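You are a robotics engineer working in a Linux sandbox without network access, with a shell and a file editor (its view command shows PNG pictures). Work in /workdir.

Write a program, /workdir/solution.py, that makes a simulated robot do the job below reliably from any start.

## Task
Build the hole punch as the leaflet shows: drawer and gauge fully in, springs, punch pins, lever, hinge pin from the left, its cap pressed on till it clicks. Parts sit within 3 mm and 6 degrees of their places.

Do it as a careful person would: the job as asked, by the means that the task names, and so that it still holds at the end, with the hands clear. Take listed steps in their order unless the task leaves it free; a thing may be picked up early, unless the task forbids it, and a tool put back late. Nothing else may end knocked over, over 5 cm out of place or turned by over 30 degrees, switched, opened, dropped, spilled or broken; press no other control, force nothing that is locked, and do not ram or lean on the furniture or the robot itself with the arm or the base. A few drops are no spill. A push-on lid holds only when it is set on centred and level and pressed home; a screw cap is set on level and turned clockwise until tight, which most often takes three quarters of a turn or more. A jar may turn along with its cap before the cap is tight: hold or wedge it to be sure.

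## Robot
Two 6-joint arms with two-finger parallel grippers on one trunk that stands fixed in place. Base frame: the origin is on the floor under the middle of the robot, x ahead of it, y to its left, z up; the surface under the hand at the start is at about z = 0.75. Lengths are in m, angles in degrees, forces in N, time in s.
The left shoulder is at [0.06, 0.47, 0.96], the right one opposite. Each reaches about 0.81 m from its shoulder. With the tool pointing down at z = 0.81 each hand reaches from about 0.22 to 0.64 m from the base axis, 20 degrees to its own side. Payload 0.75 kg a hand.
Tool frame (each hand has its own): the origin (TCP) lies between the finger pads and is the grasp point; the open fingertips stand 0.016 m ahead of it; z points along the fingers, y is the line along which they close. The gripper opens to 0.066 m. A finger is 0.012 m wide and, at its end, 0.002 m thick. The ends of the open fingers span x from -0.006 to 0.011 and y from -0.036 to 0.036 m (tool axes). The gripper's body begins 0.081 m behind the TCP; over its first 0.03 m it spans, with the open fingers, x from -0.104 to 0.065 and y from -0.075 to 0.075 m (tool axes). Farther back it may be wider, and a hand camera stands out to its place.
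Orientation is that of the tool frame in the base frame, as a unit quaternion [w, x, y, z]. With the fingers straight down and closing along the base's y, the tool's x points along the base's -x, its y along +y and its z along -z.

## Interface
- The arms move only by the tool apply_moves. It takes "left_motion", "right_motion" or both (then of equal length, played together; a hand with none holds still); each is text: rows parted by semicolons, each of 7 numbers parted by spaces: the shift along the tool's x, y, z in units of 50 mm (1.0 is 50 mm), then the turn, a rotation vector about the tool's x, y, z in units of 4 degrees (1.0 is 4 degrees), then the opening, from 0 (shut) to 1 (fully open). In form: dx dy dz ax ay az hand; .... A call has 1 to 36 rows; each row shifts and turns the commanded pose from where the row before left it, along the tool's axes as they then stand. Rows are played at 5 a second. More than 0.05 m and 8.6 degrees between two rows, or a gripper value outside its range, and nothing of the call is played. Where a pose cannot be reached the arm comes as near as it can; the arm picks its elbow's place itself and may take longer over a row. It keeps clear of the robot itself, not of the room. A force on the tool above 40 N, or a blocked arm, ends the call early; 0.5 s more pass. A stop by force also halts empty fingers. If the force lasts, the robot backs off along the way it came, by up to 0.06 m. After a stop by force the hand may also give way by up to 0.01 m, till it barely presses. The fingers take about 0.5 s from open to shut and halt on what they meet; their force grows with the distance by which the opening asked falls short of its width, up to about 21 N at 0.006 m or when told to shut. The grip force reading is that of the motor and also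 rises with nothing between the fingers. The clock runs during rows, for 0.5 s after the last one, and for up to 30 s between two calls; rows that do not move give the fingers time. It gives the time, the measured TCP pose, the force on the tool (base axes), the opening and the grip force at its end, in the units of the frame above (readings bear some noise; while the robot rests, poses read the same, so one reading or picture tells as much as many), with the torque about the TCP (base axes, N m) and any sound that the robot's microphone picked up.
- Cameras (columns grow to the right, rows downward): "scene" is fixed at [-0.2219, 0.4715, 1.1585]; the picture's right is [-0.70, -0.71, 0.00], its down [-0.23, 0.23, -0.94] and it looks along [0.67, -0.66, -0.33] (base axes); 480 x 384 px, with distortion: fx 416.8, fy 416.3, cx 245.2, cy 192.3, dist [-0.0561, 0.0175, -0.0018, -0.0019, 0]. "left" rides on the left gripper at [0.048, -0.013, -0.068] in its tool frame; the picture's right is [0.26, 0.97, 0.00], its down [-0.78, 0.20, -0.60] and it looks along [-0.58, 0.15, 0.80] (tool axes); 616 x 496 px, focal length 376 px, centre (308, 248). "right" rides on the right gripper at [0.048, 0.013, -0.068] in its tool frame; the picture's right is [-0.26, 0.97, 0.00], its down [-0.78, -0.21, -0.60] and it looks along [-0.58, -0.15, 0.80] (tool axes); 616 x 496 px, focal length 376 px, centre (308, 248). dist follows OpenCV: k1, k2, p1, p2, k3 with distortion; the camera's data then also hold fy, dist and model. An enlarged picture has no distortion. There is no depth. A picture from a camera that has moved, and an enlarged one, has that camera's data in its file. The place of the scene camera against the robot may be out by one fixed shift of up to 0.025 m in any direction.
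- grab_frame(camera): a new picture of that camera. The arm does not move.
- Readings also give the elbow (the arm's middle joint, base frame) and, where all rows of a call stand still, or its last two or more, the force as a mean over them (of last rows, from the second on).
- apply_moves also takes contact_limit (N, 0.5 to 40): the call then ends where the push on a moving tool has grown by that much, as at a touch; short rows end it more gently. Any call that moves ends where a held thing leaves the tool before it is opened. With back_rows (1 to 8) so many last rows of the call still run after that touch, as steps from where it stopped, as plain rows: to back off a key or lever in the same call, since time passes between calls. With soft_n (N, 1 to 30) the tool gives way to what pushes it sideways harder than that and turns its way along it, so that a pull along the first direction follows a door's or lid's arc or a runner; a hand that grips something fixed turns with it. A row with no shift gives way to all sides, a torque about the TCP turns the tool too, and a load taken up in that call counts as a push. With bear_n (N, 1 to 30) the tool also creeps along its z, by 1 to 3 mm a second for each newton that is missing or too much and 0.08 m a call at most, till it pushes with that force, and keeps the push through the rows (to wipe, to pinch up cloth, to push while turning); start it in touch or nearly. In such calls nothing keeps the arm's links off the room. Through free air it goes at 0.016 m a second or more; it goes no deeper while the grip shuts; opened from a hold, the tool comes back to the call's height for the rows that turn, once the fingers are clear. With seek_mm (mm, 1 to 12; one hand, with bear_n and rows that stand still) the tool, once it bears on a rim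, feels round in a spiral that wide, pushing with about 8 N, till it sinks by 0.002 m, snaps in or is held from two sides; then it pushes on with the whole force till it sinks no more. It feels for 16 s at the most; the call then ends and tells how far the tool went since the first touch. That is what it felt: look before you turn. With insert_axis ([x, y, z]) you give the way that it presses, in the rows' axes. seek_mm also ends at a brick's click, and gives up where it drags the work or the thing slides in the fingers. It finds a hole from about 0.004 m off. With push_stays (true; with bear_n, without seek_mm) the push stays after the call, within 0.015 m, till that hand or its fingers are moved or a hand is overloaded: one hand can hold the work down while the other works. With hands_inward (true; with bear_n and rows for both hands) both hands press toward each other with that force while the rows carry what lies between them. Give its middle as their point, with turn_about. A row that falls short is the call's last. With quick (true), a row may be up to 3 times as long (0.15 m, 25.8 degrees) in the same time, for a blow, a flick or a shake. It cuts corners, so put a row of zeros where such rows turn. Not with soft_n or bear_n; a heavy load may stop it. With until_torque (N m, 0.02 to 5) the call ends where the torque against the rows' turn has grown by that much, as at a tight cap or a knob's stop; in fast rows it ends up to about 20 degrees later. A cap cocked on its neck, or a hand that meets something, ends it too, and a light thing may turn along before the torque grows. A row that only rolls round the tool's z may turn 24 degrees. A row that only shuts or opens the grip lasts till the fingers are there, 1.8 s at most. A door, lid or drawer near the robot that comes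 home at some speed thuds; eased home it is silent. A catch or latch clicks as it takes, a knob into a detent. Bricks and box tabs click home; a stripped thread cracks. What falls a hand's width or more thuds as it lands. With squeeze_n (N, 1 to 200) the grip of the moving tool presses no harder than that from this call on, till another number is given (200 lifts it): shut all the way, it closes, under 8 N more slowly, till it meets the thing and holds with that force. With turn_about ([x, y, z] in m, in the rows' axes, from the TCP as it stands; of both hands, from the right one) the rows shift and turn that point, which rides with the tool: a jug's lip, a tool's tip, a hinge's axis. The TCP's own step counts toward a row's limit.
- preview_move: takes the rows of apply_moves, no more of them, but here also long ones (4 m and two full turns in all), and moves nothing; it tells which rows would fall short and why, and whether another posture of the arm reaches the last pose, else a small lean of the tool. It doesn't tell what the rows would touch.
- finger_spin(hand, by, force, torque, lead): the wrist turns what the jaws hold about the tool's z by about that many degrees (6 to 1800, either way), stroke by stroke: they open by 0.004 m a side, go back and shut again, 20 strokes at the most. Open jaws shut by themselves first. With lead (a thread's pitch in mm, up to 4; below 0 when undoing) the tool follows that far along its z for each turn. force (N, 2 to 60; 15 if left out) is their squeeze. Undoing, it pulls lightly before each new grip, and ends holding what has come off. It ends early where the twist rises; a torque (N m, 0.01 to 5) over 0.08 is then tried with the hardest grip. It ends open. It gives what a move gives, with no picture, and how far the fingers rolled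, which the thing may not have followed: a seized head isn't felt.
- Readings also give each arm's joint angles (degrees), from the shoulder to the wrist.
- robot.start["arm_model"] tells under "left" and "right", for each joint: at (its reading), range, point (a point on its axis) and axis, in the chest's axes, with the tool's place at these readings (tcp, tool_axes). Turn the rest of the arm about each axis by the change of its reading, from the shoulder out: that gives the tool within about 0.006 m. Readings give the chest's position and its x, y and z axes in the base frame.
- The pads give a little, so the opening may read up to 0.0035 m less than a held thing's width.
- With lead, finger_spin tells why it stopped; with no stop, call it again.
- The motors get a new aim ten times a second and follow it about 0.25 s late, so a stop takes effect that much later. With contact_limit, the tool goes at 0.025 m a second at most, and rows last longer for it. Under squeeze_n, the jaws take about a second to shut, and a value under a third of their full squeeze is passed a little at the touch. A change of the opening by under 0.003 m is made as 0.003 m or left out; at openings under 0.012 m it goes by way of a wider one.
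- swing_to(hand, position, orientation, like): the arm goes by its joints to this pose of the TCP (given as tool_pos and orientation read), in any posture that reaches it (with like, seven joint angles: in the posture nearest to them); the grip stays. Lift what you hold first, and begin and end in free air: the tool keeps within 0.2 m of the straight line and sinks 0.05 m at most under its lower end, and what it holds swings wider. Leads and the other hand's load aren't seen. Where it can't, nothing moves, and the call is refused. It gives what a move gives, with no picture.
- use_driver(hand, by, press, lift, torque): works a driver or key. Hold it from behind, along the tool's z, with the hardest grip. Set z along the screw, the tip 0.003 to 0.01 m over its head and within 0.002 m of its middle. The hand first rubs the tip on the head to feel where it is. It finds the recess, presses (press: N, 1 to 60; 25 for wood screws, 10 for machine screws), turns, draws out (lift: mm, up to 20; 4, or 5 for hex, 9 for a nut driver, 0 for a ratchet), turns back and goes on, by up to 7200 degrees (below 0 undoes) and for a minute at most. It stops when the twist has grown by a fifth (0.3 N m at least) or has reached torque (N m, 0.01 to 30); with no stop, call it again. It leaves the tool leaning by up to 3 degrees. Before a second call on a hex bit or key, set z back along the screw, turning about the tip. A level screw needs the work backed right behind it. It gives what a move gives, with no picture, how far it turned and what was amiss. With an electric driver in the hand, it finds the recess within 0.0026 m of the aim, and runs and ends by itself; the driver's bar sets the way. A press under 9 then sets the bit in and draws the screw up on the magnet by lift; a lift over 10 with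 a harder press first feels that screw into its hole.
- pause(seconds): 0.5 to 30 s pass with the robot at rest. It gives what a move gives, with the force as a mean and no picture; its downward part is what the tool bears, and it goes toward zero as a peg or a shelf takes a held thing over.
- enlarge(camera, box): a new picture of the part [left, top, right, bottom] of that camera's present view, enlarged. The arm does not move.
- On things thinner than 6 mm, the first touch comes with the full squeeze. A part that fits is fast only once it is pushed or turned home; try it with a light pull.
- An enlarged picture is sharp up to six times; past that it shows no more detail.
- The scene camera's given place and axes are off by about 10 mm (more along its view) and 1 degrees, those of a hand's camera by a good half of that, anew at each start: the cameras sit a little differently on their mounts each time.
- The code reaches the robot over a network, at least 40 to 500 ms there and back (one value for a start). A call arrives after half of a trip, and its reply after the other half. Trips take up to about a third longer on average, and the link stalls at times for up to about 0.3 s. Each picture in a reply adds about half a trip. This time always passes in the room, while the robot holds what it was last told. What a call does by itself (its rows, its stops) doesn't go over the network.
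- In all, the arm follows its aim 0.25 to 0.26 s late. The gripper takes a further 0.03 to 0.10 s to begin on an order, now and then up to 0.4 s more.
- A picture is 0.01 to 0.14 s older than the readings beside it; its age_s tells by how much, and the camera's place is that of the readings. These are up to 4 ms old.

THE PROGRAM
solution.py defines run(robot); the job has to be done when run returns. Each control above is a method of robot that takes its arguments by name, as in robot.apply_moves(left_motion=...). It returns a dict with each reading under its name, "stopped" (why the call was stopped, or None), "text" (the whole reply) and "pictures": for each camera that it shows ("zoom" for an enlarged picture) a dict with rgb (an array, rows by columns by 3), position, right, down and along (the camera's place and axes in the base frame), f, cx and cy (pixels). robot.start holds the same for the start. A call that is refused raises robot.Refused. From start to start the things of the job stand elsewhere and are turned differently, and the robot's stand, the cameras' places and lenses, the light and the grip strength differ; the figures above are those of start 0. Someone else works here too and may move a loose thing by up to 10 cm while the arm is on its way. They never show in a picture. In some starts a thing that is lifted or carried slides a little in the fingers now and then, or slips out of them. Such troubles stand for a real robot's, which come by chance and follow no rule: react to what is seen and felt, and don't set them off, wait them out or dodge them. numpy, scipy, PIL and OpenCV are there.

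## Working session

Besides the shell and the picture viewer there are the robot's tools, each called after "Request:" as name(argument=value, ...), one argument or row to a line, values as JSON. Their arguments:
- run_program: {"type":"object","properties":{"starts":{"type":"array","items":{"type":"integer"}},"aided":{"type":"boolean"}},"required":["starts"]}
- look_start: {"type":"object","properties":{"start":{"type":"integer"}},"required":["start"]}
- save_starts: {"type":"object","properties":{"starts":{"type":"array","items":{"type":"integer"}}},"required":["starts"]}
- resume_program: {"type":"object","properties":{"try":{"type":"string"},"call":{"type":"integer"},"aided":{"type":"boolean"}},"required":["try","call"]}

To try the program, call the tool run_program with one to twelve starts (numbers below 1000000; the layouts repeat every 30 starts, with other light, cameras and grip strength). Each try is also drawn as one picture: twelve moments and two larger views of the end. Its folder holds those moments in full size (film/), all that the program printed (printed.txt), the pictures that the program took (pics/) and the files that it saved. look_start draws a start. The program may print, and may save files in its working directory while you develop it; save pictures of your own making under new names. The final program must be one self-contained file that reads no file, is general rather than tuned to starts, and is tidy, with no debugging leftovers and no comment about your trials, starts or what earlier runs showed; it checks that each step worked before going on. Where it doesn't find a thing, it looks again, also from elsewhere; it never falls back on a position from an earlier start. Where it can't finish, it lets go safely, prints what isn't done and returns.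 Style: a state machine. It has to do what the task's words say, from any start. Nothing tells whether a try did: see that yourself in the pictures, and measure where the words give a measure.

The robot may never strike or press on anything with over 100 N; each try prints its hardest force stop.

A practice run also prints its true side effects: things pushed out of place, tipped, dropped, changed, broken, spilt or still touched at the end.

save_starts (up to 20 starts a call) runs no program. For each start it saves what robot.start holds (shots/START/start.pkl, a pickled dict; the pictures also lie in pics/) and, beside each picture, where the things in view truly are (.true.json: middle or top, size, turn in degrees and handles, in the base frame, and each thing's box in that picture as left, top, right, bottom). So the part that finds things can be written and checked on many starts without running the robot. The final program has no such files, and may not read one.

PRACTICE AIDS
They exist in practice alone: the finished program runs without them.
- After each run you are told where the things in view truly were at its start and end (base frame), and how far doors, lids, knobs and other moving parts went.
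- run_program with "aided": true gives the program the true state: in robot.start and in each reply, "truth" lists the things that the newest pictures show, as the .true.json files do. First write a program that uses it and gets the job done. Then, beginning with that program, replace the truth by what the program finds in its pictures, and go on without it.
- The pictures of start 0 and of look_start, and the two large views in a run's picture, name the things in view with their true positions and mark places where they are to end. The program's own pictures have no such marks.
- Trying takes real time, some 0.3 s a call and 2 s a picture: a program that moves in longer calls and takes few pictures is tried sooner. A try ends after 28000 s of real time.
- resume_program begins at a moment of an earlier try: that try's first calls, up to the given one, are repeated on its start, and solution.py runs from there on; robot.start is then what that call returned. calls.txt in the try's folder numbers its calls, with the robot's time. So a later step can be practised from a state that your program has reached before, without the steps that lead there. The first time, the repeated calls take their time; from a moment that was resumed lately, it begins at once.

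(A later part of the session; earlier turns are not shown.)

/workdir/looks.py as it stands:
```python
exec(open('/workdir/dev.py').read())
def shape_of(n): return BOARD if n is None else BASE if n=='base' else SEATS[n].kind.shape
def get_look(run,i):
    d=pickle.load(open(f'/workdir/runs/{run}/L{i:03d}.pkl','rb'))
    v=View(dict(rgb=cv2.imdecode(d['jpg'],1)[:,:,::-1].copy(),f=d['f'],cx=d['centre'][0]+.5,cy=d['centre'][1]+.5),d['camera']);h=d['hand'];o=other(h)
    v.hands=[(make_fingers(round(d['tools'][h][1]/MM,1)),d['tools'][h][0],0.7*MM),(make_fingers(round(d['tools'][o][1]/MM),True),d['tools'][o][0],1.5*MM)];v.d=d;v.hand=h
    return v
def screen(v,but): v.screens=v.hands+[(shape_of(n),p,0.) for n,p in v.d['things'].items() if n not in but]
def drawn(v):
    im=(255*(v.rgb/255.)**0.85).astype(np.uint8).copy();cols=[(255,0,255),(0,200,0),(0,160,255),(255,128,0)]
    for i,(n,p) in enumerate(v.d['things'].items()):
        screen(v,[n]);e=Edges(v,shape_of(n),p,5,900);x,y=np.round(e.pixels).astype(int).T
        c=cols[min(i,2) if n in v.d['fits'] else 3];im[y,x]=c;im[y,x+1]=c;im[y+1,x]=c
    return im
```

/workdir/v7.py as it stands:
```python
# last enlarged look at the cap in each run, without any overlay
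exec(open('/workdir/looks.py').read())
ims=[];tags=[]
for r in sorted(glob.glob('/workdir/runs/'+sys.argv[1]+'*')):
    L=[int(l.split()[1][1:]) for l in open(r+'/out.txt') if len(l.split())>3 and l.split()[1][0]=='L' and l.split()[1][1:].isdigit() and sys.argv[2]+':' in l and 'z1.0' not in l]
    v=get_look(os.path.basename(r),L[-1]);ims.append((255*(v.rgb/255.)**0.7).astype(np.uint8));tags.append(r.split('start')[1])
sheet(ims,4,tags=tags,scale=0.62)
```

Request:
run_program(
  starts=[2416,3019,3021,3025,3028,3003,3005,3009,3011,3013,3015,3018],
)

```text
start 2416: the program ran to its end; ended at 1078 s after 604 calls; force stops 0; side effects: none; picture: runs/050_start2416/film.png
truly, at the start (base frame, m): chip drawer middle [0.345, -0.304, 0.771], turned 45.0 degrees; paper gauge middle [0.293, 0.263, 0.773], turned -90.0 degrees; return spring middle [0.48, 0.083, 0.771], turned 114.0 degrees; punch pin middle [0.477, -0.07, 0.783], turned 11.0 degrees; return spring middle [0.506, 0.193, 0.771], turned -64.0 degrees; punch pin middle [0.487, -0.175, 0.783], turned -90.0 degrees; punch lever middle [0.429, 0.275, 0.779], turned -90.0 degrees; hinge pin middle [0.435, -0.266, 0.774], turned 0.0 degrees; pin cap middle [0.49, -0.278, 0.774], turned -157.0 degrees; punch base middle [0.375, 0.0, 0.806], turned -90.0 degrees; punch parts board middle [0.395, 0.0, 0.765], turned -90.0 degrees; punch leaflet middle [0.659, -0.013, 0.883], turned -91.0 degrees
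truly, at the end (base frame, m): paper gauge middle [0.342, 0.016, 0.782], turned -90.0 degrees; return spring middle [0.39, -0.036, 0.812], turned 95.0 degrees; punch pin middle [0.39, 0.033, 0.808], turned -21.0 degrees; return spring middle [0.39, 0.034, 0.812], turned -75.0 degrees; punch pin middle [0.39, -0.036, 0.808], turned -136.0 degrees; punch lever middle [0.375, -0.002, 0.838], turned -90.0 degrees; hinge pin middle [0.42, -0.002, 0.84], turned 180.0 degrees; index card middle [0.66, 0.37, 0.751], turned -87.0 degrees
truly, parts that move: stationery drawer slides from 0 (shut) to 270 (open) mm: 0 at the start, 0 to 0 on the way, 0 at the end; white-clipped folder cover turns from 0 (shut) to 182 (open) degrees: -0 at the start, -0 to -0 on the way, -0 at the end; manila folder cover turns from 0 (shut) to 182 (open) degrees: -0 at the start, -0 to -0 on the way, -0 at the end
The hole punch is built.

start 3019: the program ran to its end; ended at 958 s after 574 calls; force stops 0; side effects: none; picture: runs/050_start3019/film.png
truly, at the start (base frame, m): chip drawer middle [0.305, -0.261, 0.771], turned -90.0 degrees; paper gauge middle [0.322, 0.217, 0.773], turned -60.0 degrees; return spring middle [0.495, 0.122, 0.771], turned -177.0 degrees; punch pin middle [0.488, -0.036, 0.783], turned -34.0 degrees; return spring middle [0.499, 0.197, 0.771], turned -44.0 degrees; punch pin middle [0.487, -0.175, 0.783], turned -90.0 degrees; punch lever middle [0.429, 0.275, 0.779], turned -90.0 degrees; hinge pin middle [0.435, -0.266, 0.774], turned 0.0 degrees; pin cap middle [0.49, -0.278, 0.774], turned -157.0 degrees; punch base middle [0.375, 0.0, 0.806], turned -90.0 degrees; punch parts board middle [0.395, 0.0, 0.765], turned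 -90.0 degrees; punch leaflet middle [0.661, 0.004, 0.883], turned -94.0 degrees; stationery drawer middle [0.364, 0.05, 0.637], slid to 0.0 (shut 0.0, open 0.27)
truly, at the end (base frame, m): paper gauge middle [0.342, 0.018, 0.782], turned -90.0 degrees; return spring middle [0.39, -0.035, 0.812], turned 138.0 degrees; punch pin middle [0.39, 0.034, 0.808], turned -33.0 degrees; return spring middle [0.39, 0.034, 0.812], turned -71.0 degrees; punch pin middle [0.39, -0.036, 0.808], turned -121.0 degrees; punch lever middle [0.375, -0.001, 0.838], turned -90.0 degrees; hinge pin middle [0.42, -0.001, 0.84], turned 0.0 degrees; index card middle [0.66, 0.37, 0.751], turned -87.0 degrees
truly, parts that move: stationery drawer slides from 0 (shut) to 270 (open) mm: 0 at the start, 0 to 0 on the way, 0 at the end; white-clipped folder cover turns from 0 (shut) to 182 (open) degrees: -0 at the start, -0 to -0 on the way, -0 at the end; navy folder cover turns from 0 (shut) to 182 (open) degrees: -0 at the start, -0 to -0 on the way, -0 at the end
The hole punch is built.

start 3021: the program ran to its end; ended at 1380 s after 685 calls; force stops 0; side effects: none; picture: runs/050_start3021/film.png
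truly, at the start (base frame, m): chip drawer middle [0.253, -0.343, 0.771], turned -90.0 degrees; paper gauge middle [0.243, 0.163, 0.773], turned -90.0 degrees; return spring middle [0.459, 0.001, 0.771], turned -72.0 degrees; punch pin middle [0.424, -0.191, 0.783], turned 31.0 degrees; return spring middle [0.402, 0.073, 0.771], turned -7.0 degrees; punch pin middle [0.437, -0.275, 0.783], turned -90.0 degrees; punch lever middle [0.379, 0.175, 0.779], turned -90.0 degrees; hinge pin middle [0.385, -0.366, 0.774], turned 0.0 degrees; pin cap middle [0.44, -0.378, 0.774], turned -157.0 degrees; punch base middle [0.325, -0.1, 0.806], turned -90.0 degrees; punch parts board middle [0.345, -0.1, 0.765], turned -90.0 degrees; punch leaflet middle [0.605, -0.096, 0.883], turned -92.0 degrees; index card middle [0.61, 0.27, 0.751], turned -87.0 degrees
truly, at the end (base frame, m): chip drawer middle [0.342, -0.115, 0.775], turned -90.0 degrees; paper gauge middle [0.294, -0.085, 0.782], turned -90.0 degrees; return spring middle [0.342, -0.137, 0.812], turned 174.0 degrees; punch pin middle [0.341, -0.067, 0.808], turned 13.0 degrees; return spring middle [0.342, -0.068, 0.812], turned 48.0 degrees; punch pin middle [0.342, -0.138, 0.808], turned 150.0 degrees; punch lever middle [0.327, -0.103, 0.838], turned -90.0 degrees; hinge pin middle [0.371, -0.101, 0.84], turned 0.0 degrees; pin cap middle [0.372, -0.166, 0.84], turned 1.0 degrees; punch base middle [0.328, -0.102, 0.806], turned -90.0 degrees; punch parts board middle [0.345, -0.1, 0.765], turned -90.0 degrees; index card middle [0.61, 0.27, 0.751], turned -87.0 degrees
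truly, parts that move: white-clipped folder cover turns from 0 (shut) to 182 (open) degrees: -0 at the start, -0 to -0 on the way, -0 at the end; navy folder cover turns from 0 (shut) to 182 (open) degrees: -0 at the start, -0 to -0 on the way, -0 at the end
The hole punch is built.

start 3025: the program ran to its end; ended at 1066 s after 611 calls; force stops 0; side effects: none; picture: runs/050_start3025/film.png
truly, at the start (base frame, m): paper gauge middle [0.266, 0.277, 0.773], turned -56.0 degrees; return spring middle [0.404, 0.046, 0.771], turned 34.0 degrees; punch pin middle [0.473, -0.106, 0.783], turned -162.0 degrees; return spring middle [0.414, 0.081, 0.771], turned -174.0 degrees; punch pin middle [0.423, -0.218, 0.783], turned -157.0 degrees; punch lever middle [0.379, 0.225, 0.779], turned -90.0 degrees; hinge pin middle [0.385, -0.316, 0.774], turned 0.0 degrees; pin cap middle [0.44, -0.328, 0.774], turned -157.0 degrees; punch base middle [0.325, -0.05, 0.806], turned -90.0 degrees; punch parts board middle [0.345, -0.05, 0.765], turned -90.0 degrees; punch leaflet middle [0.597, -0.039, 0.883], turned -90.0 degrees
truly, at the end (base frame, m): chip drawer middle [0.341, -0.062, 0.775], turned -90.0 degrees; paper gauge middle [0.292, -0.031, 0.782], turned -90.0 degrees; return spring middle [0.34, -0.085, 0.812], turned 52.0 degrees; punch pin middle [0.34, -0.014, 0.808], turned -134.0 degrees; return spring middle [0.34, -0.014, 0.812], turned -158.0 degrees; punch pin middle [0.34, -0.085, 0.808], turned 7.0 degrees; punch lever middle [0.325, -0.05, 0.838], turned -90.0 degrees; hinge pin middle [0.37, -0.049, 0.84], turned -180.0 degrees; punch base middle [0.326, -0.049, 0.806], turned -90.0 degrees; punch parts board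 middle [0.345, -0.05, 0.765], turned -90.0 degrees
truly, parts that move: white-clipped folder cover turns from 0 (shut) to 182 (open) degrees: -0 at the start, -0 to -0 on the way, -0 at the end; navy folder cover turns from 0 (shut) to 182 (open) degrees: -0 at the start, -0 to -0 on the way, -0 at the end
The hole punch is built.

start 3028: the program ran to its end; ended at 1271 s after 742 calls; force stops 0; side effects: none; picture: runs/050_start3028/film.png
truly, at the start (base frame, m): chip drawer middle [0.282, -0.301, 0.771], turned -122.0 degrees; paper gauge middle [0.243, 0.213, 0.773], turned -90.0 degrees; return spring middle [0.443, 0.033, 0.771], turned 6.0 degrees; punch pin middle [0.437, -0.175, 0.783], turned -90.0 degrees; return spring middle [0.44, 0.15, 0.771], turned -45.0 degrees; punch pin middle [0.437, -0.225, 0.783], turned -90.0 degrees; punch lever middle [0.379, 0.225, 0.779], turned -90.0 degrees; hinge pin middle [0.384, -0.316, 0.774], turned 0.0 degrees; pin cap middle [0.44, -0.328, 0.774], turned -157.0 degrees; punch base middle [0.325, -0.05, 0.806], turned -90.0 degrees; punch parts board middle [0.345, -0.05, 0.765], turned -90.0 degrees; punch leaflet middle [0.601, -0.076, 0.883], turned -92.0 degrees
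truly, at the end (base frame, m): paper gauge middle [0.292, -0.034, 0.782], turned -90.0 degrees; return spring middle [0.34, -0.087, 0.812], turned 3.0 degrees; punch pin middle [0.341, -0.017, 0.808], turned -132.0 degrees; return spring middle [0.34, -0.017, 0.812], turned 19.0 degrees; punch pin middle [0.34, -0.086, 0.808], turned 167.0 degrees; punch lever middle [0.326, -0.052, 0.838], turned -90.0 degrees; hinge pin middle [0.37, -0.052, 0.84], turned -180.0 degrees; index card middle [0.61, 0.32, 0.751], turned -87.0 degrees; punch base middle [0.326, -0.052, 0.806], turned -90.0 degrees; punch parts board middle [0.345, -0.05, 0.765], turned -90.0 degrees
truly, parts that move: white-clipped folder cover turns from 0 (shut) to 182 (open) degrees: -0 at the start, -0 to -0 on the way, -0 at the end; navy folder cover turns from 0 (shut) to 182 (open) degrees: -0 at the start, -0 to -0 on the way, -0 at the end
Trouble in insert: the left spring does not go in
The hole punch is built.

start 3003: the program ran to its end; ended at 1235 s after 569 calls; force stops 0; side effects: none; picture: runs/050_start3003/film.png
truly, at the start (base frame, m): chip drawer middle [0.266, -0.257, 0.771], turned -94.0 degrees; paper gauge middle [0.28, 0.324, 0.769], turned 106.0 degrees; return spring middle [0.43, 0.06, 0.771], turned 113.0 degrees; punch pin middle [0.472, -0.195, 0.783], turned 51.0 degrees; return spring middle [0.444, 0.113, 0.771], turned 89.0 degrees; punch pin middle [0.437, -0.225, 0.783], turned -90.0 degrees; punch lever middle [0.379, 0.225, 0.779], turned -90.0 degrees; hinge pin middle [0.384, -0.316, 0.774], turned 0.0 degrees; pin cap middle [0.44, -0.328, 0.774], turned -157.0 degrees; punch base middle [0.325, -0.05, 0.806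], turned -90.0 degrees; punch parts board middle [0.345, -0.05, 0.765], turned -90.0 degrees; punch leaflet middle [0.605, -0.069, 0.883], turned -87.0 degrees; index card middle [0.61, 0.32, 0.751], turned -87.0 degrees; rubber stamp middle [0.71, 0.33, 0.789], turned -85.0 degrees
truly, at the end (base frame, m): paper gauge middle [0.292, -0.034, 0.782], turned -90.0 degrees; return spring middle [0.339, -0.088, 0.812], turned 130.0 degrees; punch pin middle [0.34, -0.017, 0.808], turned 22.0 degrees; return spring middle [0.34, -0.017, 0.812], turned 112.0 degrees; punch pin middle [0.34, -0.088, 0.808], turned 170.0 degrees; punch lever middle [0.325, -0.052, 0.838], turned -90.0 degrees; hinge pin middle [0.369, -0.052, 0.84], turned -180.0 degrees; index card middle [0.61, 0.32, 0.751], turned -87.0 degrees; punch base middle [0.326, -0.052, 0.806], turned -90.0 degrees; punch parts board middle [0.345, -0.05, 0.765], turned -90.0 degrees
truly, parts that move: white-clipped folder cover turns from 0 (shut) to 182 (open) degrees: -0 at the start, -0 to -0 on the way, -0 at the end; navy folder cover turns from 0 (shut) to 182 (open) degrees: -0 at the start, -0 to -0 on the way, -0 at the end
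The hole punch is built.

start 3005: the program ran to its end; ended at 1390 s after 605 calls; force stops 0; side effects: none; picture: runs/050_start3005/film.png
truly, at the start (base frame, m): chip drawer middle [0.291, -0.4, 0.771], turned -141.0 degrees; paper gauge middle [0.277, 0.187, 0.773], turned 93.0 degrees; return spring middle [0.469, -0.037, 0.771], turned 99.0 degrees; punch pin middle [0.439, -0.222, 0.783], turned 53.0 degrees; return spring middle [0.436, 0.05, 0.771], turned -23.0 degrees; punch pin middle [0.437, -0.325, 0.783], turned -90.0 degrees; punch lever middle [0.379, 0.125, 0.779], turned -90.0 degrees; hinge pin middle [0.385, -0.416, 0.774], turned 0.0 degrees; pin cap middle [0.44, -0.428, 0.774], turned -157.0 degrees; punch base middle [0.325, -0.15, 0.806], turned -90.0 degrees; punch parts board middle [0.345, -0.15, 0.765], turned -90.0 degrees; punch leaflet middle [0.603, -0.13, 0.883], turned -90.0 degrees; index card middle [0.61, 0.22, 0.751], turned -87.0 degrees
truly, at the end (base frame, m): chip drawer middle [0.34, -0.165, 0.775], turned -91.0 degrees; paper gauge middle [0.293, -0.133, 0.782], turned -91.0 degrees; return spring middle [0.339, -0.187, 0.812], turned 72.0 degrees; punch pin middle [0.341, -0.117, 0.808], turned -56.0 degrees; return spring middle [0.341, -0.117, 0.812], turned -74.0 degrees; punch pin middle [0.339, -0.187, 0.808], turned 101.0 degrees; punch lever middle [0.326, -0.152, 0.838], turned -91.0 degrees; hinge pin middle [0.37, -0.153, 0.84], turned -1.0 degrees; pin cap middle [0.369, -0.218, 0.84], turned 177.0 degrees; punch base middle [0.327, -0.152, 0.806], turned -91.0 degrees; punch parts board middle [0.345, -0.15, 0.765], turned -90.0 degrees; punch leaflet middle [0.603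, -0.13, 0.883], turned -90.0 degrees
truly, parts that move: white-clipped folder cover turns from 0 (shut) to 182 (open) degrees: -0 at the start, -0 to -0 on the way, -0 at the end; navy folder cover turns from 0 (shut) to 182 (open) degrees: -0 at the start, -0 to -0 on the way, -0 at the end
The hole punch is built.

start 3009: the program ran to its end; ended at 1529 s after 698 calls; force stops 0; side effects: none; picture: runs/050_start3009/film.png
truly, at the start (base frame, m): chip drawer middle [0.373, -0.203, 0.771], turned 95.0 degrees; paper gauge middle [0.343, 0.313, 0.773], turned -90.0 degrees; return spring middle [0.505, 0.144, 0.771], turned 40.0 degrees; punch pin middle [0.53, -0.015, 0.783], turned 99.0 degrees; return spring middle [0.556, 0.201, 0.771], turned -178.0 degrees; punch pin middle [0.537, -0.125, 0.783], turned -90.0 degrees; punch lever middle [0.479, 0.325, 0.779], turned -90.0 degrees; hinge pin middle [0.484, -0.216, 0.774], turned 0.0 degrees; pin cap middle [0.54, -0.228, 0.774], turned -157.0 degrees; punch base middle [0.425, 0.05, 0.806], turned -90.0 degrees; punch parts board middle [0.445, 0.05, 0.765], turned -90.0 degrees
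truly, at the end (base frame, m): paper gauge middle [0.391, 0.067, 0.782], turned -91.0 degrees; return spring middle [0.439, 0.013, 0.812], turned 86.0 degrees; punch pin middle [0.439, 0.013, 0.808], turned 40.0 degrees; return spring middle [0.44, 0.082, 0.812], turned -144.0 degrees; punch pin middle [0.44, 0.083, 0.808], turned -31.0 degrees; punch lever middle [0.424, 0.048, 0.838], turned -91.0 degrees; hinge pin middle [0.469, 0.048, 0.84], turned -1.0 degrees; punch base middle [0.425, 0.048, 0.806], turned -91.0 degrees
truly, parts that move: stationery drawer slides from 0 (shut) to 270 (open) mm: 0 at the start, 0 to 0 on the way, 0 at the end; white-clipped folder cover turns from 0 (shut) to 182 (open) degrees: -0 at the start, -0 to -0 on the way, -0 at the end; navy folder cover turns from 0 (shut) to 182 (open) degrees: -0 at the start, -0 to -0 on the way, -0 at the end
Trouble in insert: the left pin is not as it should be
Trouble in insert: the left pin is not as it should be
The hole punch is built.

start 3011: the program ran to its end; ended at 1187 s after 643 calls; force stops 0; side effects: none; picture: runs/050_start3011/film.png
truly, at the start (base frame, m): chip drawer middle [0.286, -0.41, 0.769], turned -51.0 degrees; paper gauge middle [0.284, 0.192, 0.773], turned -70.0 degrees; return spring middle [0.449, 0.017, 0.771], turned 168.0 degrees; punch pin middle [0.411, -0.103, 0.783], turned 169.0 degrees; return spring middle [0.447, 0.119, 0.771], turned -7.0 degrees; punch pin middle [0.466, -0.224, 0.783], turned 12.0 degrees; punch lever middle [0.379, 0.225, 0.779], turned -90.0 degrees; hinge pin middle [0.384, -0.316, 0.774], turned 0.0 degrees; pin cap middle [0.44, -0.328, 0.774], turned -157.0 degrees; punch base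 middle [0.325, -0.05, 0.806], turned -90.0 degrees; punch parts board middle [0.345, -0.05, 0.765], turned -90.0 degrees; punch leaflet middle [0.601, -0.036, 0.883], turned -90.0 degrees; index card middle [0.61, 0.32, 0.751], turned -87.0 degrees
truly, at the end (base frame, m): chip drawer middle [0.339, -0.065, 0.775], turned -90.0 degrees; paper gauge middle [0.291, -0.035, 0.782], turned -90.0 degrees; return spring middle [0.339, -0.088, 0.812], turned 165.0 degrees; punch pin middle [0.339, -0.017, 0.808], turned -171.0 degrees; return spring middle [0.338, -0.017, 0.812], turned -6.0 degrees; punch pin middle [0.339, -0.088, 0.808], turned -79.0 degrees; punch lever middle [0.324, -0.052, 0.838], turned -89.0 degrees; hinge pin middle [0.369, -0.052, 0.84], turned 0.0 degrees; pin cap middle [0.369, -0.117, 0.84], turned 1.0 degrees; index card middle [0.61, 0.32, 0.751], turned -87.0 degrees; punch base middle [0.325, -0.053, 0.806], turned -90.0 degrees; punch parts board middle [0.345, -0.05, 0.765], turned -90.0 degrees
truly, parts that move: white-clipped folder cover turns from 0 (shut) to 182 (open) degrees: -0 at the start, -0 to -0 on the way, -0 at the end; navy folder cover turns from 0 (shut) to 182 (open) degrees: -0 at the start, -0 to -0 on the way, -0 at the end
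Trouble in insert: the left hand was stopped on its way: stopped in row 21 (left hand): the held thing left the tool; the commanded pose is now the measured one
The hole punch is built.

start 3013: the program ran to its end; ended at 1104 s after 591 calls; force stops 0; side effects: none; picture: runs/050_start3013/film.png
truly, at the start (base frame, m): chip drawer middle [0.297, -0.247, 0.771], turned -112.0 degrees; paper gauge middle [0.243, 0.213, 0.773], turned -90.0 degrees; return spring middle [0.401, 0.057, 0.771], turned -17.0 degrees; punch pin middle [0.455, -0.147, 0.783], turned -32.0 degrees; return spring middle [0.43, 0.125, 0.771], turned -90.0 degrees; punch pin middle [0.437, -0.225, 0.783], turned -90.0 degrees; punch lever middle [0.379, 0.225, 0.779], turned -90.0 degrees; hinge pin middle [0.384, -0.316, 0.774], turned 0.0 degrees; pin cap middle [0.44, -0.328, 0.774], turned -157.0 degrees; punch base middle [0.325, -0.05, 0.806], turned -90.0 degrees; punch parts board middle [0.345, -0.05, 0.765], turned -90.0 degrees; punch leaflet middle [0.606, -0.063, 0.883], turned -91.0 degrees; index card middle [0.61, 0.32, 0.751], turned -87.0 degrees
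truly, at the end (base frame, m): paper gauge middle [0.292, -0.035, 0.782], turned -90.0 degrees; return spring middle [0.34, -0.087, 0.812], turned 6.0 degrees; punch pin middle [0.339, -0.018, 0.808], turned 12.0 degrees; return spring middle [0.34, -0.018, 0.812], turned -89.0 degrees; punch pin middle [0.339, -0.088, 0.808], turned -73.0 degrees; punch lever middle [0.325, -0.053, 0.838], turned -90.0 degrees; hinge pin middle [0.369, -0.052, 0.84], turned -180.0 degrees; punch base middle [0.326, -0.053, 0.806], turned -90.0 degrees; punch parts board middle [0.345, -0.05, 0.765], turned -90.0 degrees
truly, parts that move: white-clipped folder cover turns from 0 (shut) to 182 (open) degrees: -0 at the start, -0 to -0 on the way, -0 at the end; navy folder cover turns from 0 (shut) to 182 (open) degrees: -0 at the start, -0 to -0 on the way, -0 at the end
Trouble in pick: the drawer is not where it was
The hole punch is built.

start 3015: the program ran to its end; ended at 1191 s after 600 calls; force stops 0; side effects: none; picture: runs/050_start3015/film.png
truly, at the start (base frame, m): chip drawer middle [0.286, -0.331, 0.771], turned -81.0 degrees; paper gauge middle [0.243, 0.163, 0.773], turned -90.0 degrees; return spring middle [0.456, -0.01, 0.771], turned -84.0 degrees; punch pin middle [0.426, -0.16, 0.783], turned 164.0 degrees; return spring middle [0.462, 0.107, 0.771], turned -157.0 degrees; punch pin middle [0.42, -0.284, 0.783], turned -63.0 degrees; punch lever middle [0.379, 0.175, 0.779], turned -90.0 degrees; hinge pin middle [0.385, -0.366, 0.774], turned 0.0 degrees; pin cap middle [0.44, -0.378, 0.774], turned -157.0 degrees; punch base middle [0.325, -0.1, 0.806], turned -90.0 degrees; punch parts board middle [0.345, -0.1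, 0.765], turned -90.0 degrees; punch leaflet middle [0.607, -0.109, 0.883], turned -91.0 degrees
truly, at the end (base frame, m): chip drawer middle [0.34, -0.113, 0.775], turned -90.0 degrees; paper gauge middle [0.292, -0.083, 0.782], turned -90.0 degrees; return spring middle [0.341, -0.137, 0.812], turned 173.0 degrees; punch pin middle [0.34, -0.066, 0.808], turned 104.0 degrees; return spring middle [0.339, -0.067, 0.812], turned -175.0 degrees; punch pin middle [0.341, -0.136, 0.808], turned -31.0 degrees; punch lever middle [0.325, -0.101, 0.838], turned -90.0 degrees; hinge pin middle [0.37, -0.101, 0.84], turned -180.0 degrees; pin cap middle [0.37, -0.165, 0.84], turned 98.0 degrees; punch base middle [0.326, -0.101, 0.806], turned -90.0 degrees; punch parts board middle [0.345, -0.1, 0.765], turned -90.0 degrees; index card middle [0.61, 0.27, 0.751], turned -87.0 degrees
truly, parts that move: white-clipped folder cover turns from 0 (shut) to 182 (open) degrees: -0 at the start, -0 to -0 on the way, -0 at the end; navy folder cover turns from 0 (shut) to 182 (open) degrees: -0 at the start, -0 to -0 on the way, -0 at the end
Trouble in insert: the gauge pushes the base along
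The hole punch is built.

start 3018: the program ran to its end; ended at 1148 s after 664 calls; force stops 0; side effects: none; picture: runs/050_start3018/film.png
truly, at the start (base frame, m): chip drawer middle [0.361, -0.147, 0.771], turned 79.0 degrees; paper gauge middle [0.371, 0.407, 0.771], turned -62.0 degrees; return spring middle [0.559, 0.168, 0.771], turned -90.0 degrees; punch pin middle [0.532, -0.02, 0.783], turned 156.0 degrees; return spring middle [0.561, 0.224, 0.771], turned -123.0 degrees; punch pin middle [0.517, -0.118, 0.777], turned 133.0 degrees; punch lever middle [0.479, 0.325, 0.779], turned -90.0 degrees; hinge pin middle [0.484, -0.216, 0.774], turned 0.0 degrees; pin cap middle [0.54, -0.228, 0.774], turned -157.0 degrees; punch base middle [0.425, 0.05, 0.806], turned -90.0 degrees; punch parts board middle [0.445, 0.05, 0.765], turned -90.0 degrees; punch leaflet middle [0.704, 0.062, 0.883], turned -88.0 degrees; stationery drawer middle [0.414, 0.1, 0.637], slid to 0.0 (shut 0.0, open 0.27)
truly, at the end (base frame, m): paper gauge middle [0.392, 0.068, 0.782], turned -90.0 degrees; return spring middle [0.441, 0.016, 0.812], turned -121.0 degrees; punch pin middle [0.441, 0.086, 0.808], turned 158.0 degrees; return spring middle [0.441, 0.086, 0.812], turned -119.0 degrees; punch pin middle [0.441, 0.016, 0.808], turned 136.0 degrees; punch lever middle [0.426, 0.051, 0.838], turned -90.0 degrees; hinge pin middle [0.471, 0.051, 0.84], turned 0.0 degrees; punch base middle [0.427, 0.05, 0.806], turned -90.0 degrees
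truly, parts that move: stationery drawer slides from 0 (shut) to 270 (open) mm: 0 at the start, 0 to 0 on the way, 0 at the end; white-clipped folder cover turns from 0 (shut) to 182 (open) degrees: -0 at the start, -0 to -0 on the way, -0 at the end; navy folder cover turns from 0 (shut) to 182 (open) degrees: -0 at the start, -0 to -0 on the way, -0 at the end
The hole punch is built.
```

```bash
cd /workdir; for r in runs/050_*; do echo $r $(grep -c "TEXT.*\(snap\|click\)" $r/out.txt) $(grep "check cap choose" $r/out.txt | tail -1 | cut -c1-60) $(grep "check drawer choose" $r/out.txt | tail -1 | cut -c1-60); done; python3 v7.py 050_ cap; awk '/==== S.. pick left pin/{f=1} /==== S.. pick right pin/{f=0} f' runs/050_start3009/out.txt | cut -c1-160 | head -75
```

```text
runs/050_start2416 1 [594] check cap choose [0.47 0.12 2.14] [-0.48 0.24 -0.65] [599] check drawer choose [0.15 0.36 0.38] [-0.17 -0.03 0.2
runs/050_start3003 1 [559] check cap choose [0.03 0.65 0.28] [-0.03 0.06 -0.56] [561] check drawer choose [0.22 0.05 1.19] [-0.38 -0.15 -0.3
runs/050_start3005 1 [596] check cap choose [-0.05 0.67 0.52] [ 0.05 0.38 -0.4 [601] check drawer choose [0.03 0.32 0.83] [0.01 0.52 0.05]
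runs/050_start3009 1 [686] check cap choose [-0.35 0.66 0.27] [ 0.35 0.27 -0.5 [691] check drawer choose [0.2 0.64 0.61] [-0.23 -0.67 0.3
runs/050_start3011 1 [634] check cap choose [0.19 0.57 0.38] [-0.19 0.21 -0.43] [636] check drawer choose [0.45 1.28 2.12] [-0.48 0.19 1.1
runs/050_start3013 1 [582] check cap choose [0.17 0.73 0.32] [-0.17 0.32 -0.56] [584] check drawer choose [0.16 1.63 0.98] [-0.3 -0.63 1.2
runs/050_start3015 1 [591] check cap choose [0.08 0.65 0.35] [-0.08 0. -0.58] [593] check drawer choose [0.03 0.98 0.37] [ 0.01 -0.75 0.7
runs/050_start3018 1 [655] check cap choose [-0.63 0.72 0.32] [ 0.63 0.11 -0.6 [657] check drawer choose [-0.4 1.74 5.29] [ 1.01 0.23 -
runs/050_start3019 1 [565] check cap choose [-0.24 0.54 0.32] [ 0.24 0.06 -0.4 [567] check drawer choose [0.22 1.65 1.27] [-0.37 0.65 -1.8
runs/050_start3021 1 [675] check cap choose [-0.43 0.64 0.4 ] [ 0.43 0.27 -0.4 [677] check drawer choose [0.32 0.33 1.25] [-0.24 0.3 0.4
runs/050_start3025 1 [602] check cap choose [0.06 0.54 0.26] [-0.06 0.12 -0.45] [604] check drawer choose [0.2 0.55 1.87] [-0.36 -0.66 -0.0
runs/050_start3028 1 [733] check cap choose [0.12 0.72 0.11] [-0.12 0.08 -0.72] [735] check drawer choose [-0.11 0.14 1.06] [0.25 0.11 0.2
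[271] ==== S23 pick left pin ('right', 36) cpu 85 t 607.3
[274] L125 right z1.0 board:0.94/296(0.5,0.1d) base:0.80/251(0.8,0.1d) left pin:0.80/76(0.5,0.8d)
[275] L126 right z2.5 board:0.71/307(0.0,0.0d) left pin:0.85/182(0.3,1.5d)
[277] L127 right z2.3 board:0.73/294(0.4,0.0d) left pin:0.92/183(0.4,0.5d)
[286] L128 right z2.2 board:0.75/242(0.3,0.3d) left pin:0.77/187(0.5,0.9d)
[286] picked left pin right 36 gap 12.6 slip [ 1.39 -0.05  1.77 -0.13 -1.09 -0.2 ]
[286] ==== S24 insert left pin ('right', 36) cpu 85 t 647.2
[288] L129 right z1.0 board:0.91/267(0.8,0.1d) base:0.73/168(0.3,0.1d)
[289] watch left True [-162.22  170.17  220.67]
[290] L130 left z1.0 board:0.82/490(0.5,0.1d) base:0.73/458(0.1,0.0d)
[292] L131 left z1.0 board:0.83/439(0.1,0.0d) base:0.74/440(0.0,0.0d) left pin:0.71/23(0.6,0.3d)
[293] L132 left z5.0 board:0.81/152(0.1,0.0d) base:0.76/490(0.5,0.2d) left pin:0.81/114(1.1,2.5d)
[294] L133 right z1.0 board:0.90/248(0.4,0.1d) base:0.75/265(0.3,0.0d) left pin:0.67/83(0.5,0.3d)
[295] L134 right z2.2 board:0.87/214(0.0,0.0d) base:0.68/477(0.4,0.1d) left pin:0.71/168(1.7,3.8d)
[295]    F r look short 46.0 aside [0.6 1.7] rot [ 0.4 -0.9  0.1] F [2.9 3.  0.1] base [ 0.35 -0.32] -0.0
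[296]    F r slide 40.5 short 40.4 aside [-1.3  1.2] rot [-0.1  0.3  0.1] F [-1.9 -2.4  0.4]
[297] L135 left z5.0 board:0.80/123(0.1,0.0d) base:0.76/490(0.5,0.2d) left pin:0.82/108(1.9,3.5d)
[298] L136 right z2.2 board:0.91/214(0.3,0.1d) base:0.69/490(0.3,0.1d) left pin:0.62/183(0.6,1.0d)
[298]    F r look short 40.1 aside [-0.2  0.6] rot [0.3 3.3 0.7] F [-1.9 -2.4  0.4] base [ 0.28 -0.19] 0.1
[299]    F r peck 36.5 short 32.1 aside [-1.6 -0.2] rot [-0.1  0.4  0.1] F [-2.3 -1.6  2.4]
[300]    F r go_on 30.0 short 31.3 aside [-1.5 -0.1] rot [-0.   0.3  0. ] F [0.4 1.5 3. ]
[301] L137 left z5.0 board:0.85/105(0.1,0.0d) base:0.74/490(0.2,0.0d) left pin:0.82/99(1.2,0.2d)
[302] L138 right z2.0 board:0.90/164(0.8,0.1d) base:0.68/490(0.1,0.1d) left pin:0.59/162(0.1,0.1d)
[302]    F r look short 30.6 aside [-2.3 -0. ] rot [0.2 0.1 0.2] F [0.4 1.5 3. ] base [ 0.23 -0.13] 0.0
[303]    F r slide 22.5 short 20.5 aside [-0.7 -0.4] rot [-0.1  0.2  0.2] F [1.3 1.7 0.3]
[304] L139 left z4.5 board:0.86/128(0.1,0.0d) base:0.72/490(0.3,0.0d) left pin:0.77/72(0.5,0.1d)
[305] L140 right z1.7 board:0.92/196(0.2,0.0d) base:0.73/452(0.2,0.1d) left pin:0.59/113(0.0,0.1d)
[305]    F r look short 21.1 aside [-0.1 -1.1] rot [ 0.2 -0.2  0.3] F [1.3 1.7 0.3] base [ 0.08 -0.13] 0.1
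[306]    F r peck 18.5 short 16.6 aside [-0.8 -1. ] rot [-0.1 -0.1  0.2] F [1.2 2.7 3.9]
[307]    F r peck 18.5 short 16.5 aside [-0.4  0.4] rot [-0.3  0.2 -0.1] F [1.  2.8 2.9]
[308]    F r go_on 12.0 short 10.8 aside [-0.4  0.6] rot [-0.3  0.3 -0.1] F [-1.2 -0.1  2.5]
[309] L141 left z4.2 board:0.88/144(0.0,0.0d) base:0.71/490(0.2,0.0d) left pin:0.69/41(0.7,0.1d)
[310] L142 right z1.6 board:0.91/187(0.3,0.0d) base:0.72/435(0.4,0.1d) left pin:0.50/83(0.0,0.0d)
[310]    F r look short 10.1 aside [-0.6  0.9] rot [-0.1  0.2 -0.1] F [-1.2 -0.1  2.5] base [ 0.05 -0.23] 0.1
[311]    F r slide 2.0 short 1.5 aside [0.  0.1] rot [-0.1  0.   0.2] F [-7.9 -9.9  1.1]
[312] L143 left z4.7 board:0.94/53(0.0,0.0d) base:0.73/490(0.1,0.0d) left pin:0.82/40(0.3,0.1d)
[313] L144 right z1.8 board:0.93/116(0.1,0.0d) base:0.69/490(0.5,0.1d) left pin:0.34/76!(0.0,0.0d)
[313] prefers left pin False
[313] PRINT Trouble in insert: the left pin is not as it should be
[313] ==== S25 recover left pin ('right', 36) cpu 90 t 692.5
[319] L145 left z1.0 board:0.92/440(0.3,0.3d) base:0.75/383(0.6,0.2d)
[320] ==== S26 choose left pin ('right', 36) cpu 91 t 724.1
[320] ==== S27 check left spring ('right', 36) cpu 91 t 724.1
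[321] watch left True [-105.78  131.34  159.36]
[322] L146 left z1.0 board:0.91/354(0.1,0.1d) base:0.74/490(0.2,0.0d) left spring:0.71/28(1.5,0.4d)
[323] L147 left z5.0 board:0.96/12!(0.0,0.0d) base:0.74/490(0.4,0.2d) left spring:0.60/142(0.4,1.9d)
[323] prefers left spring False
[323] examine left spring True [-2.47  1.48  0.4 ]
[323] check left spring choose [-2.47  1.48  0.4 ] [ 1.16 -1.01 -2.47] [-0.36 -0.18 -1.94] base [ 0.37 -0.23  0.41] [-0.04  0.09  0.05]
[323] ==== S28 choose left spring ('right', 36) cpu 92 t 728.1
[323] ==== S29 insert left pin ('right', 36) cpu 92 t 728.1
[326] L148 right z1.0 board:0.92/253(0.5,0.0d) base:0.76/198(0.4,0.1d)
[327] watch left True [-157.91  168.68  224.16]
[328] L149 left z1.0 board:0.83/480(0.4,0.1d) base:0.73/466(0.1,0.1d)
[330] L150 left z1.0 board:0.83/410(0.0,0.0d) base:0.73/433(0.1,0.0d) left pin:0.74/26(1.0,1.0d)
[331] L151 left z5.0 board:0.93/141(0.1,0.0d) base:0.76/490(0.4,0.2d) left pin:0.85/116(0.3,1.0d)
[332] L152 right z1.0 board:0.87/240(0.5,0.1d) base:0.76/259(0.1,0.0d) left pin:0.70/82(0.1,0.1d)
[333] L153 right z2.2 board:0.89/201(0.1,0.1d) base:0.69/438(0.3,0.1d) left pin:0.62/169(0.1,0.3d)
[333]    F r look short 46.1 aside [ 0.3 -2.6] rot [-0.1 -2.   0. ] F [-3.3 -3.6 -0.9] base [ 0.35 -0.17] 0.0
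[334]    F r slide 40.5 short 39.6 aside [ 1.1 -0.3] rot [ 0.1 -0.2  0.3] F [ 5.7  6.2 -1.5]
[335] L154 left z5.0 board:0.93/131(0.1,0.0d) base:0.77/490(0.4,0.1d) left pin:0.76/120(0.9,0.0d)
[336] L155 right z2.2 board:0.89/174(0.4,0.1d) base:0.68/483(0.5,0.1d) left pin:0.62/172(0.1,0.1d)
[336]    F r look short 39.0 aside [ 0.9 -0.3] rot [ 0.3 -0.3  0.4] F [ 5.7  6.2 -1.5] base [ 0.2  -0.17] 0.1
[337]    F r peck 36.5 short 30.2 aside [-2.6  2.4] rot [-0.2  0.8 -0.1] F [-6.8 -8.4  1.4]
[338]    F r go_on 30.0 short 30.2 aside [-2.5  2.3] rot [-0.2  0.7 -0.2] F [-6.4 -7.2  1.2]
[339] L156 left z4.8 board:0.92/98(0.1,0.0d) base:0.76/490(0.2,0.1d) left pin:0.77/107(0.6,0.2d)
[340] L157 right z1.9 board:0.93/200(0.4,0.1d) base:0.71/477(0.4,0.1d) left pin:0.54/157(0.0,0.1d)
[340]    F r look short 30.0 aside [-2.9  2.7] rot [-0.2  0.6 -0.3] F [-6.4 -7.2  1.2] base [ 0.17 -0.15] 0.1
[341]    F r slide 22.5 short 24.5 aside [ 0.9 -1. ] rot [ 0.1 -0.2  0.1] F [ 1.4  1.3 -0.9]
[342] L158 left z4.6 board:0.92/107(0.1,0.0d) base:0.75/490(0.4,0.0d) left pin:0.79/79(0.4,0.1d)
[343] L159 right z1.9 board:0.93/182(0.2,0.0d) base:0.72/460(0.3,0.1d) left pin:0.59/129(0.0,0.0d)
[343]    F r look short 24.3 aside [ 0.7 -0.4] rot [ 0.2 -0.3 -0. ] F [ 1.4  1.3 -0.9] base [ 0.16 -0.06] 0.1
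[344]    F r peck 18.5 short 18.9 aside [ 1.3 -1.5] rot [ 0.  -0.2 -0.2] F [2.3 2.3 3. ]
[345]    F r peck 18.5 short 17.0 aside [-0.   0.5] rot [0.1 0.3 0.1] F [-3.7 -4.5  2.8]
[346]    F r go_on 12.0 short 11.9 aside [0.2 0.3] rot [0.1 0.3 0.1] F [-2.8 -1.   3.3]
```

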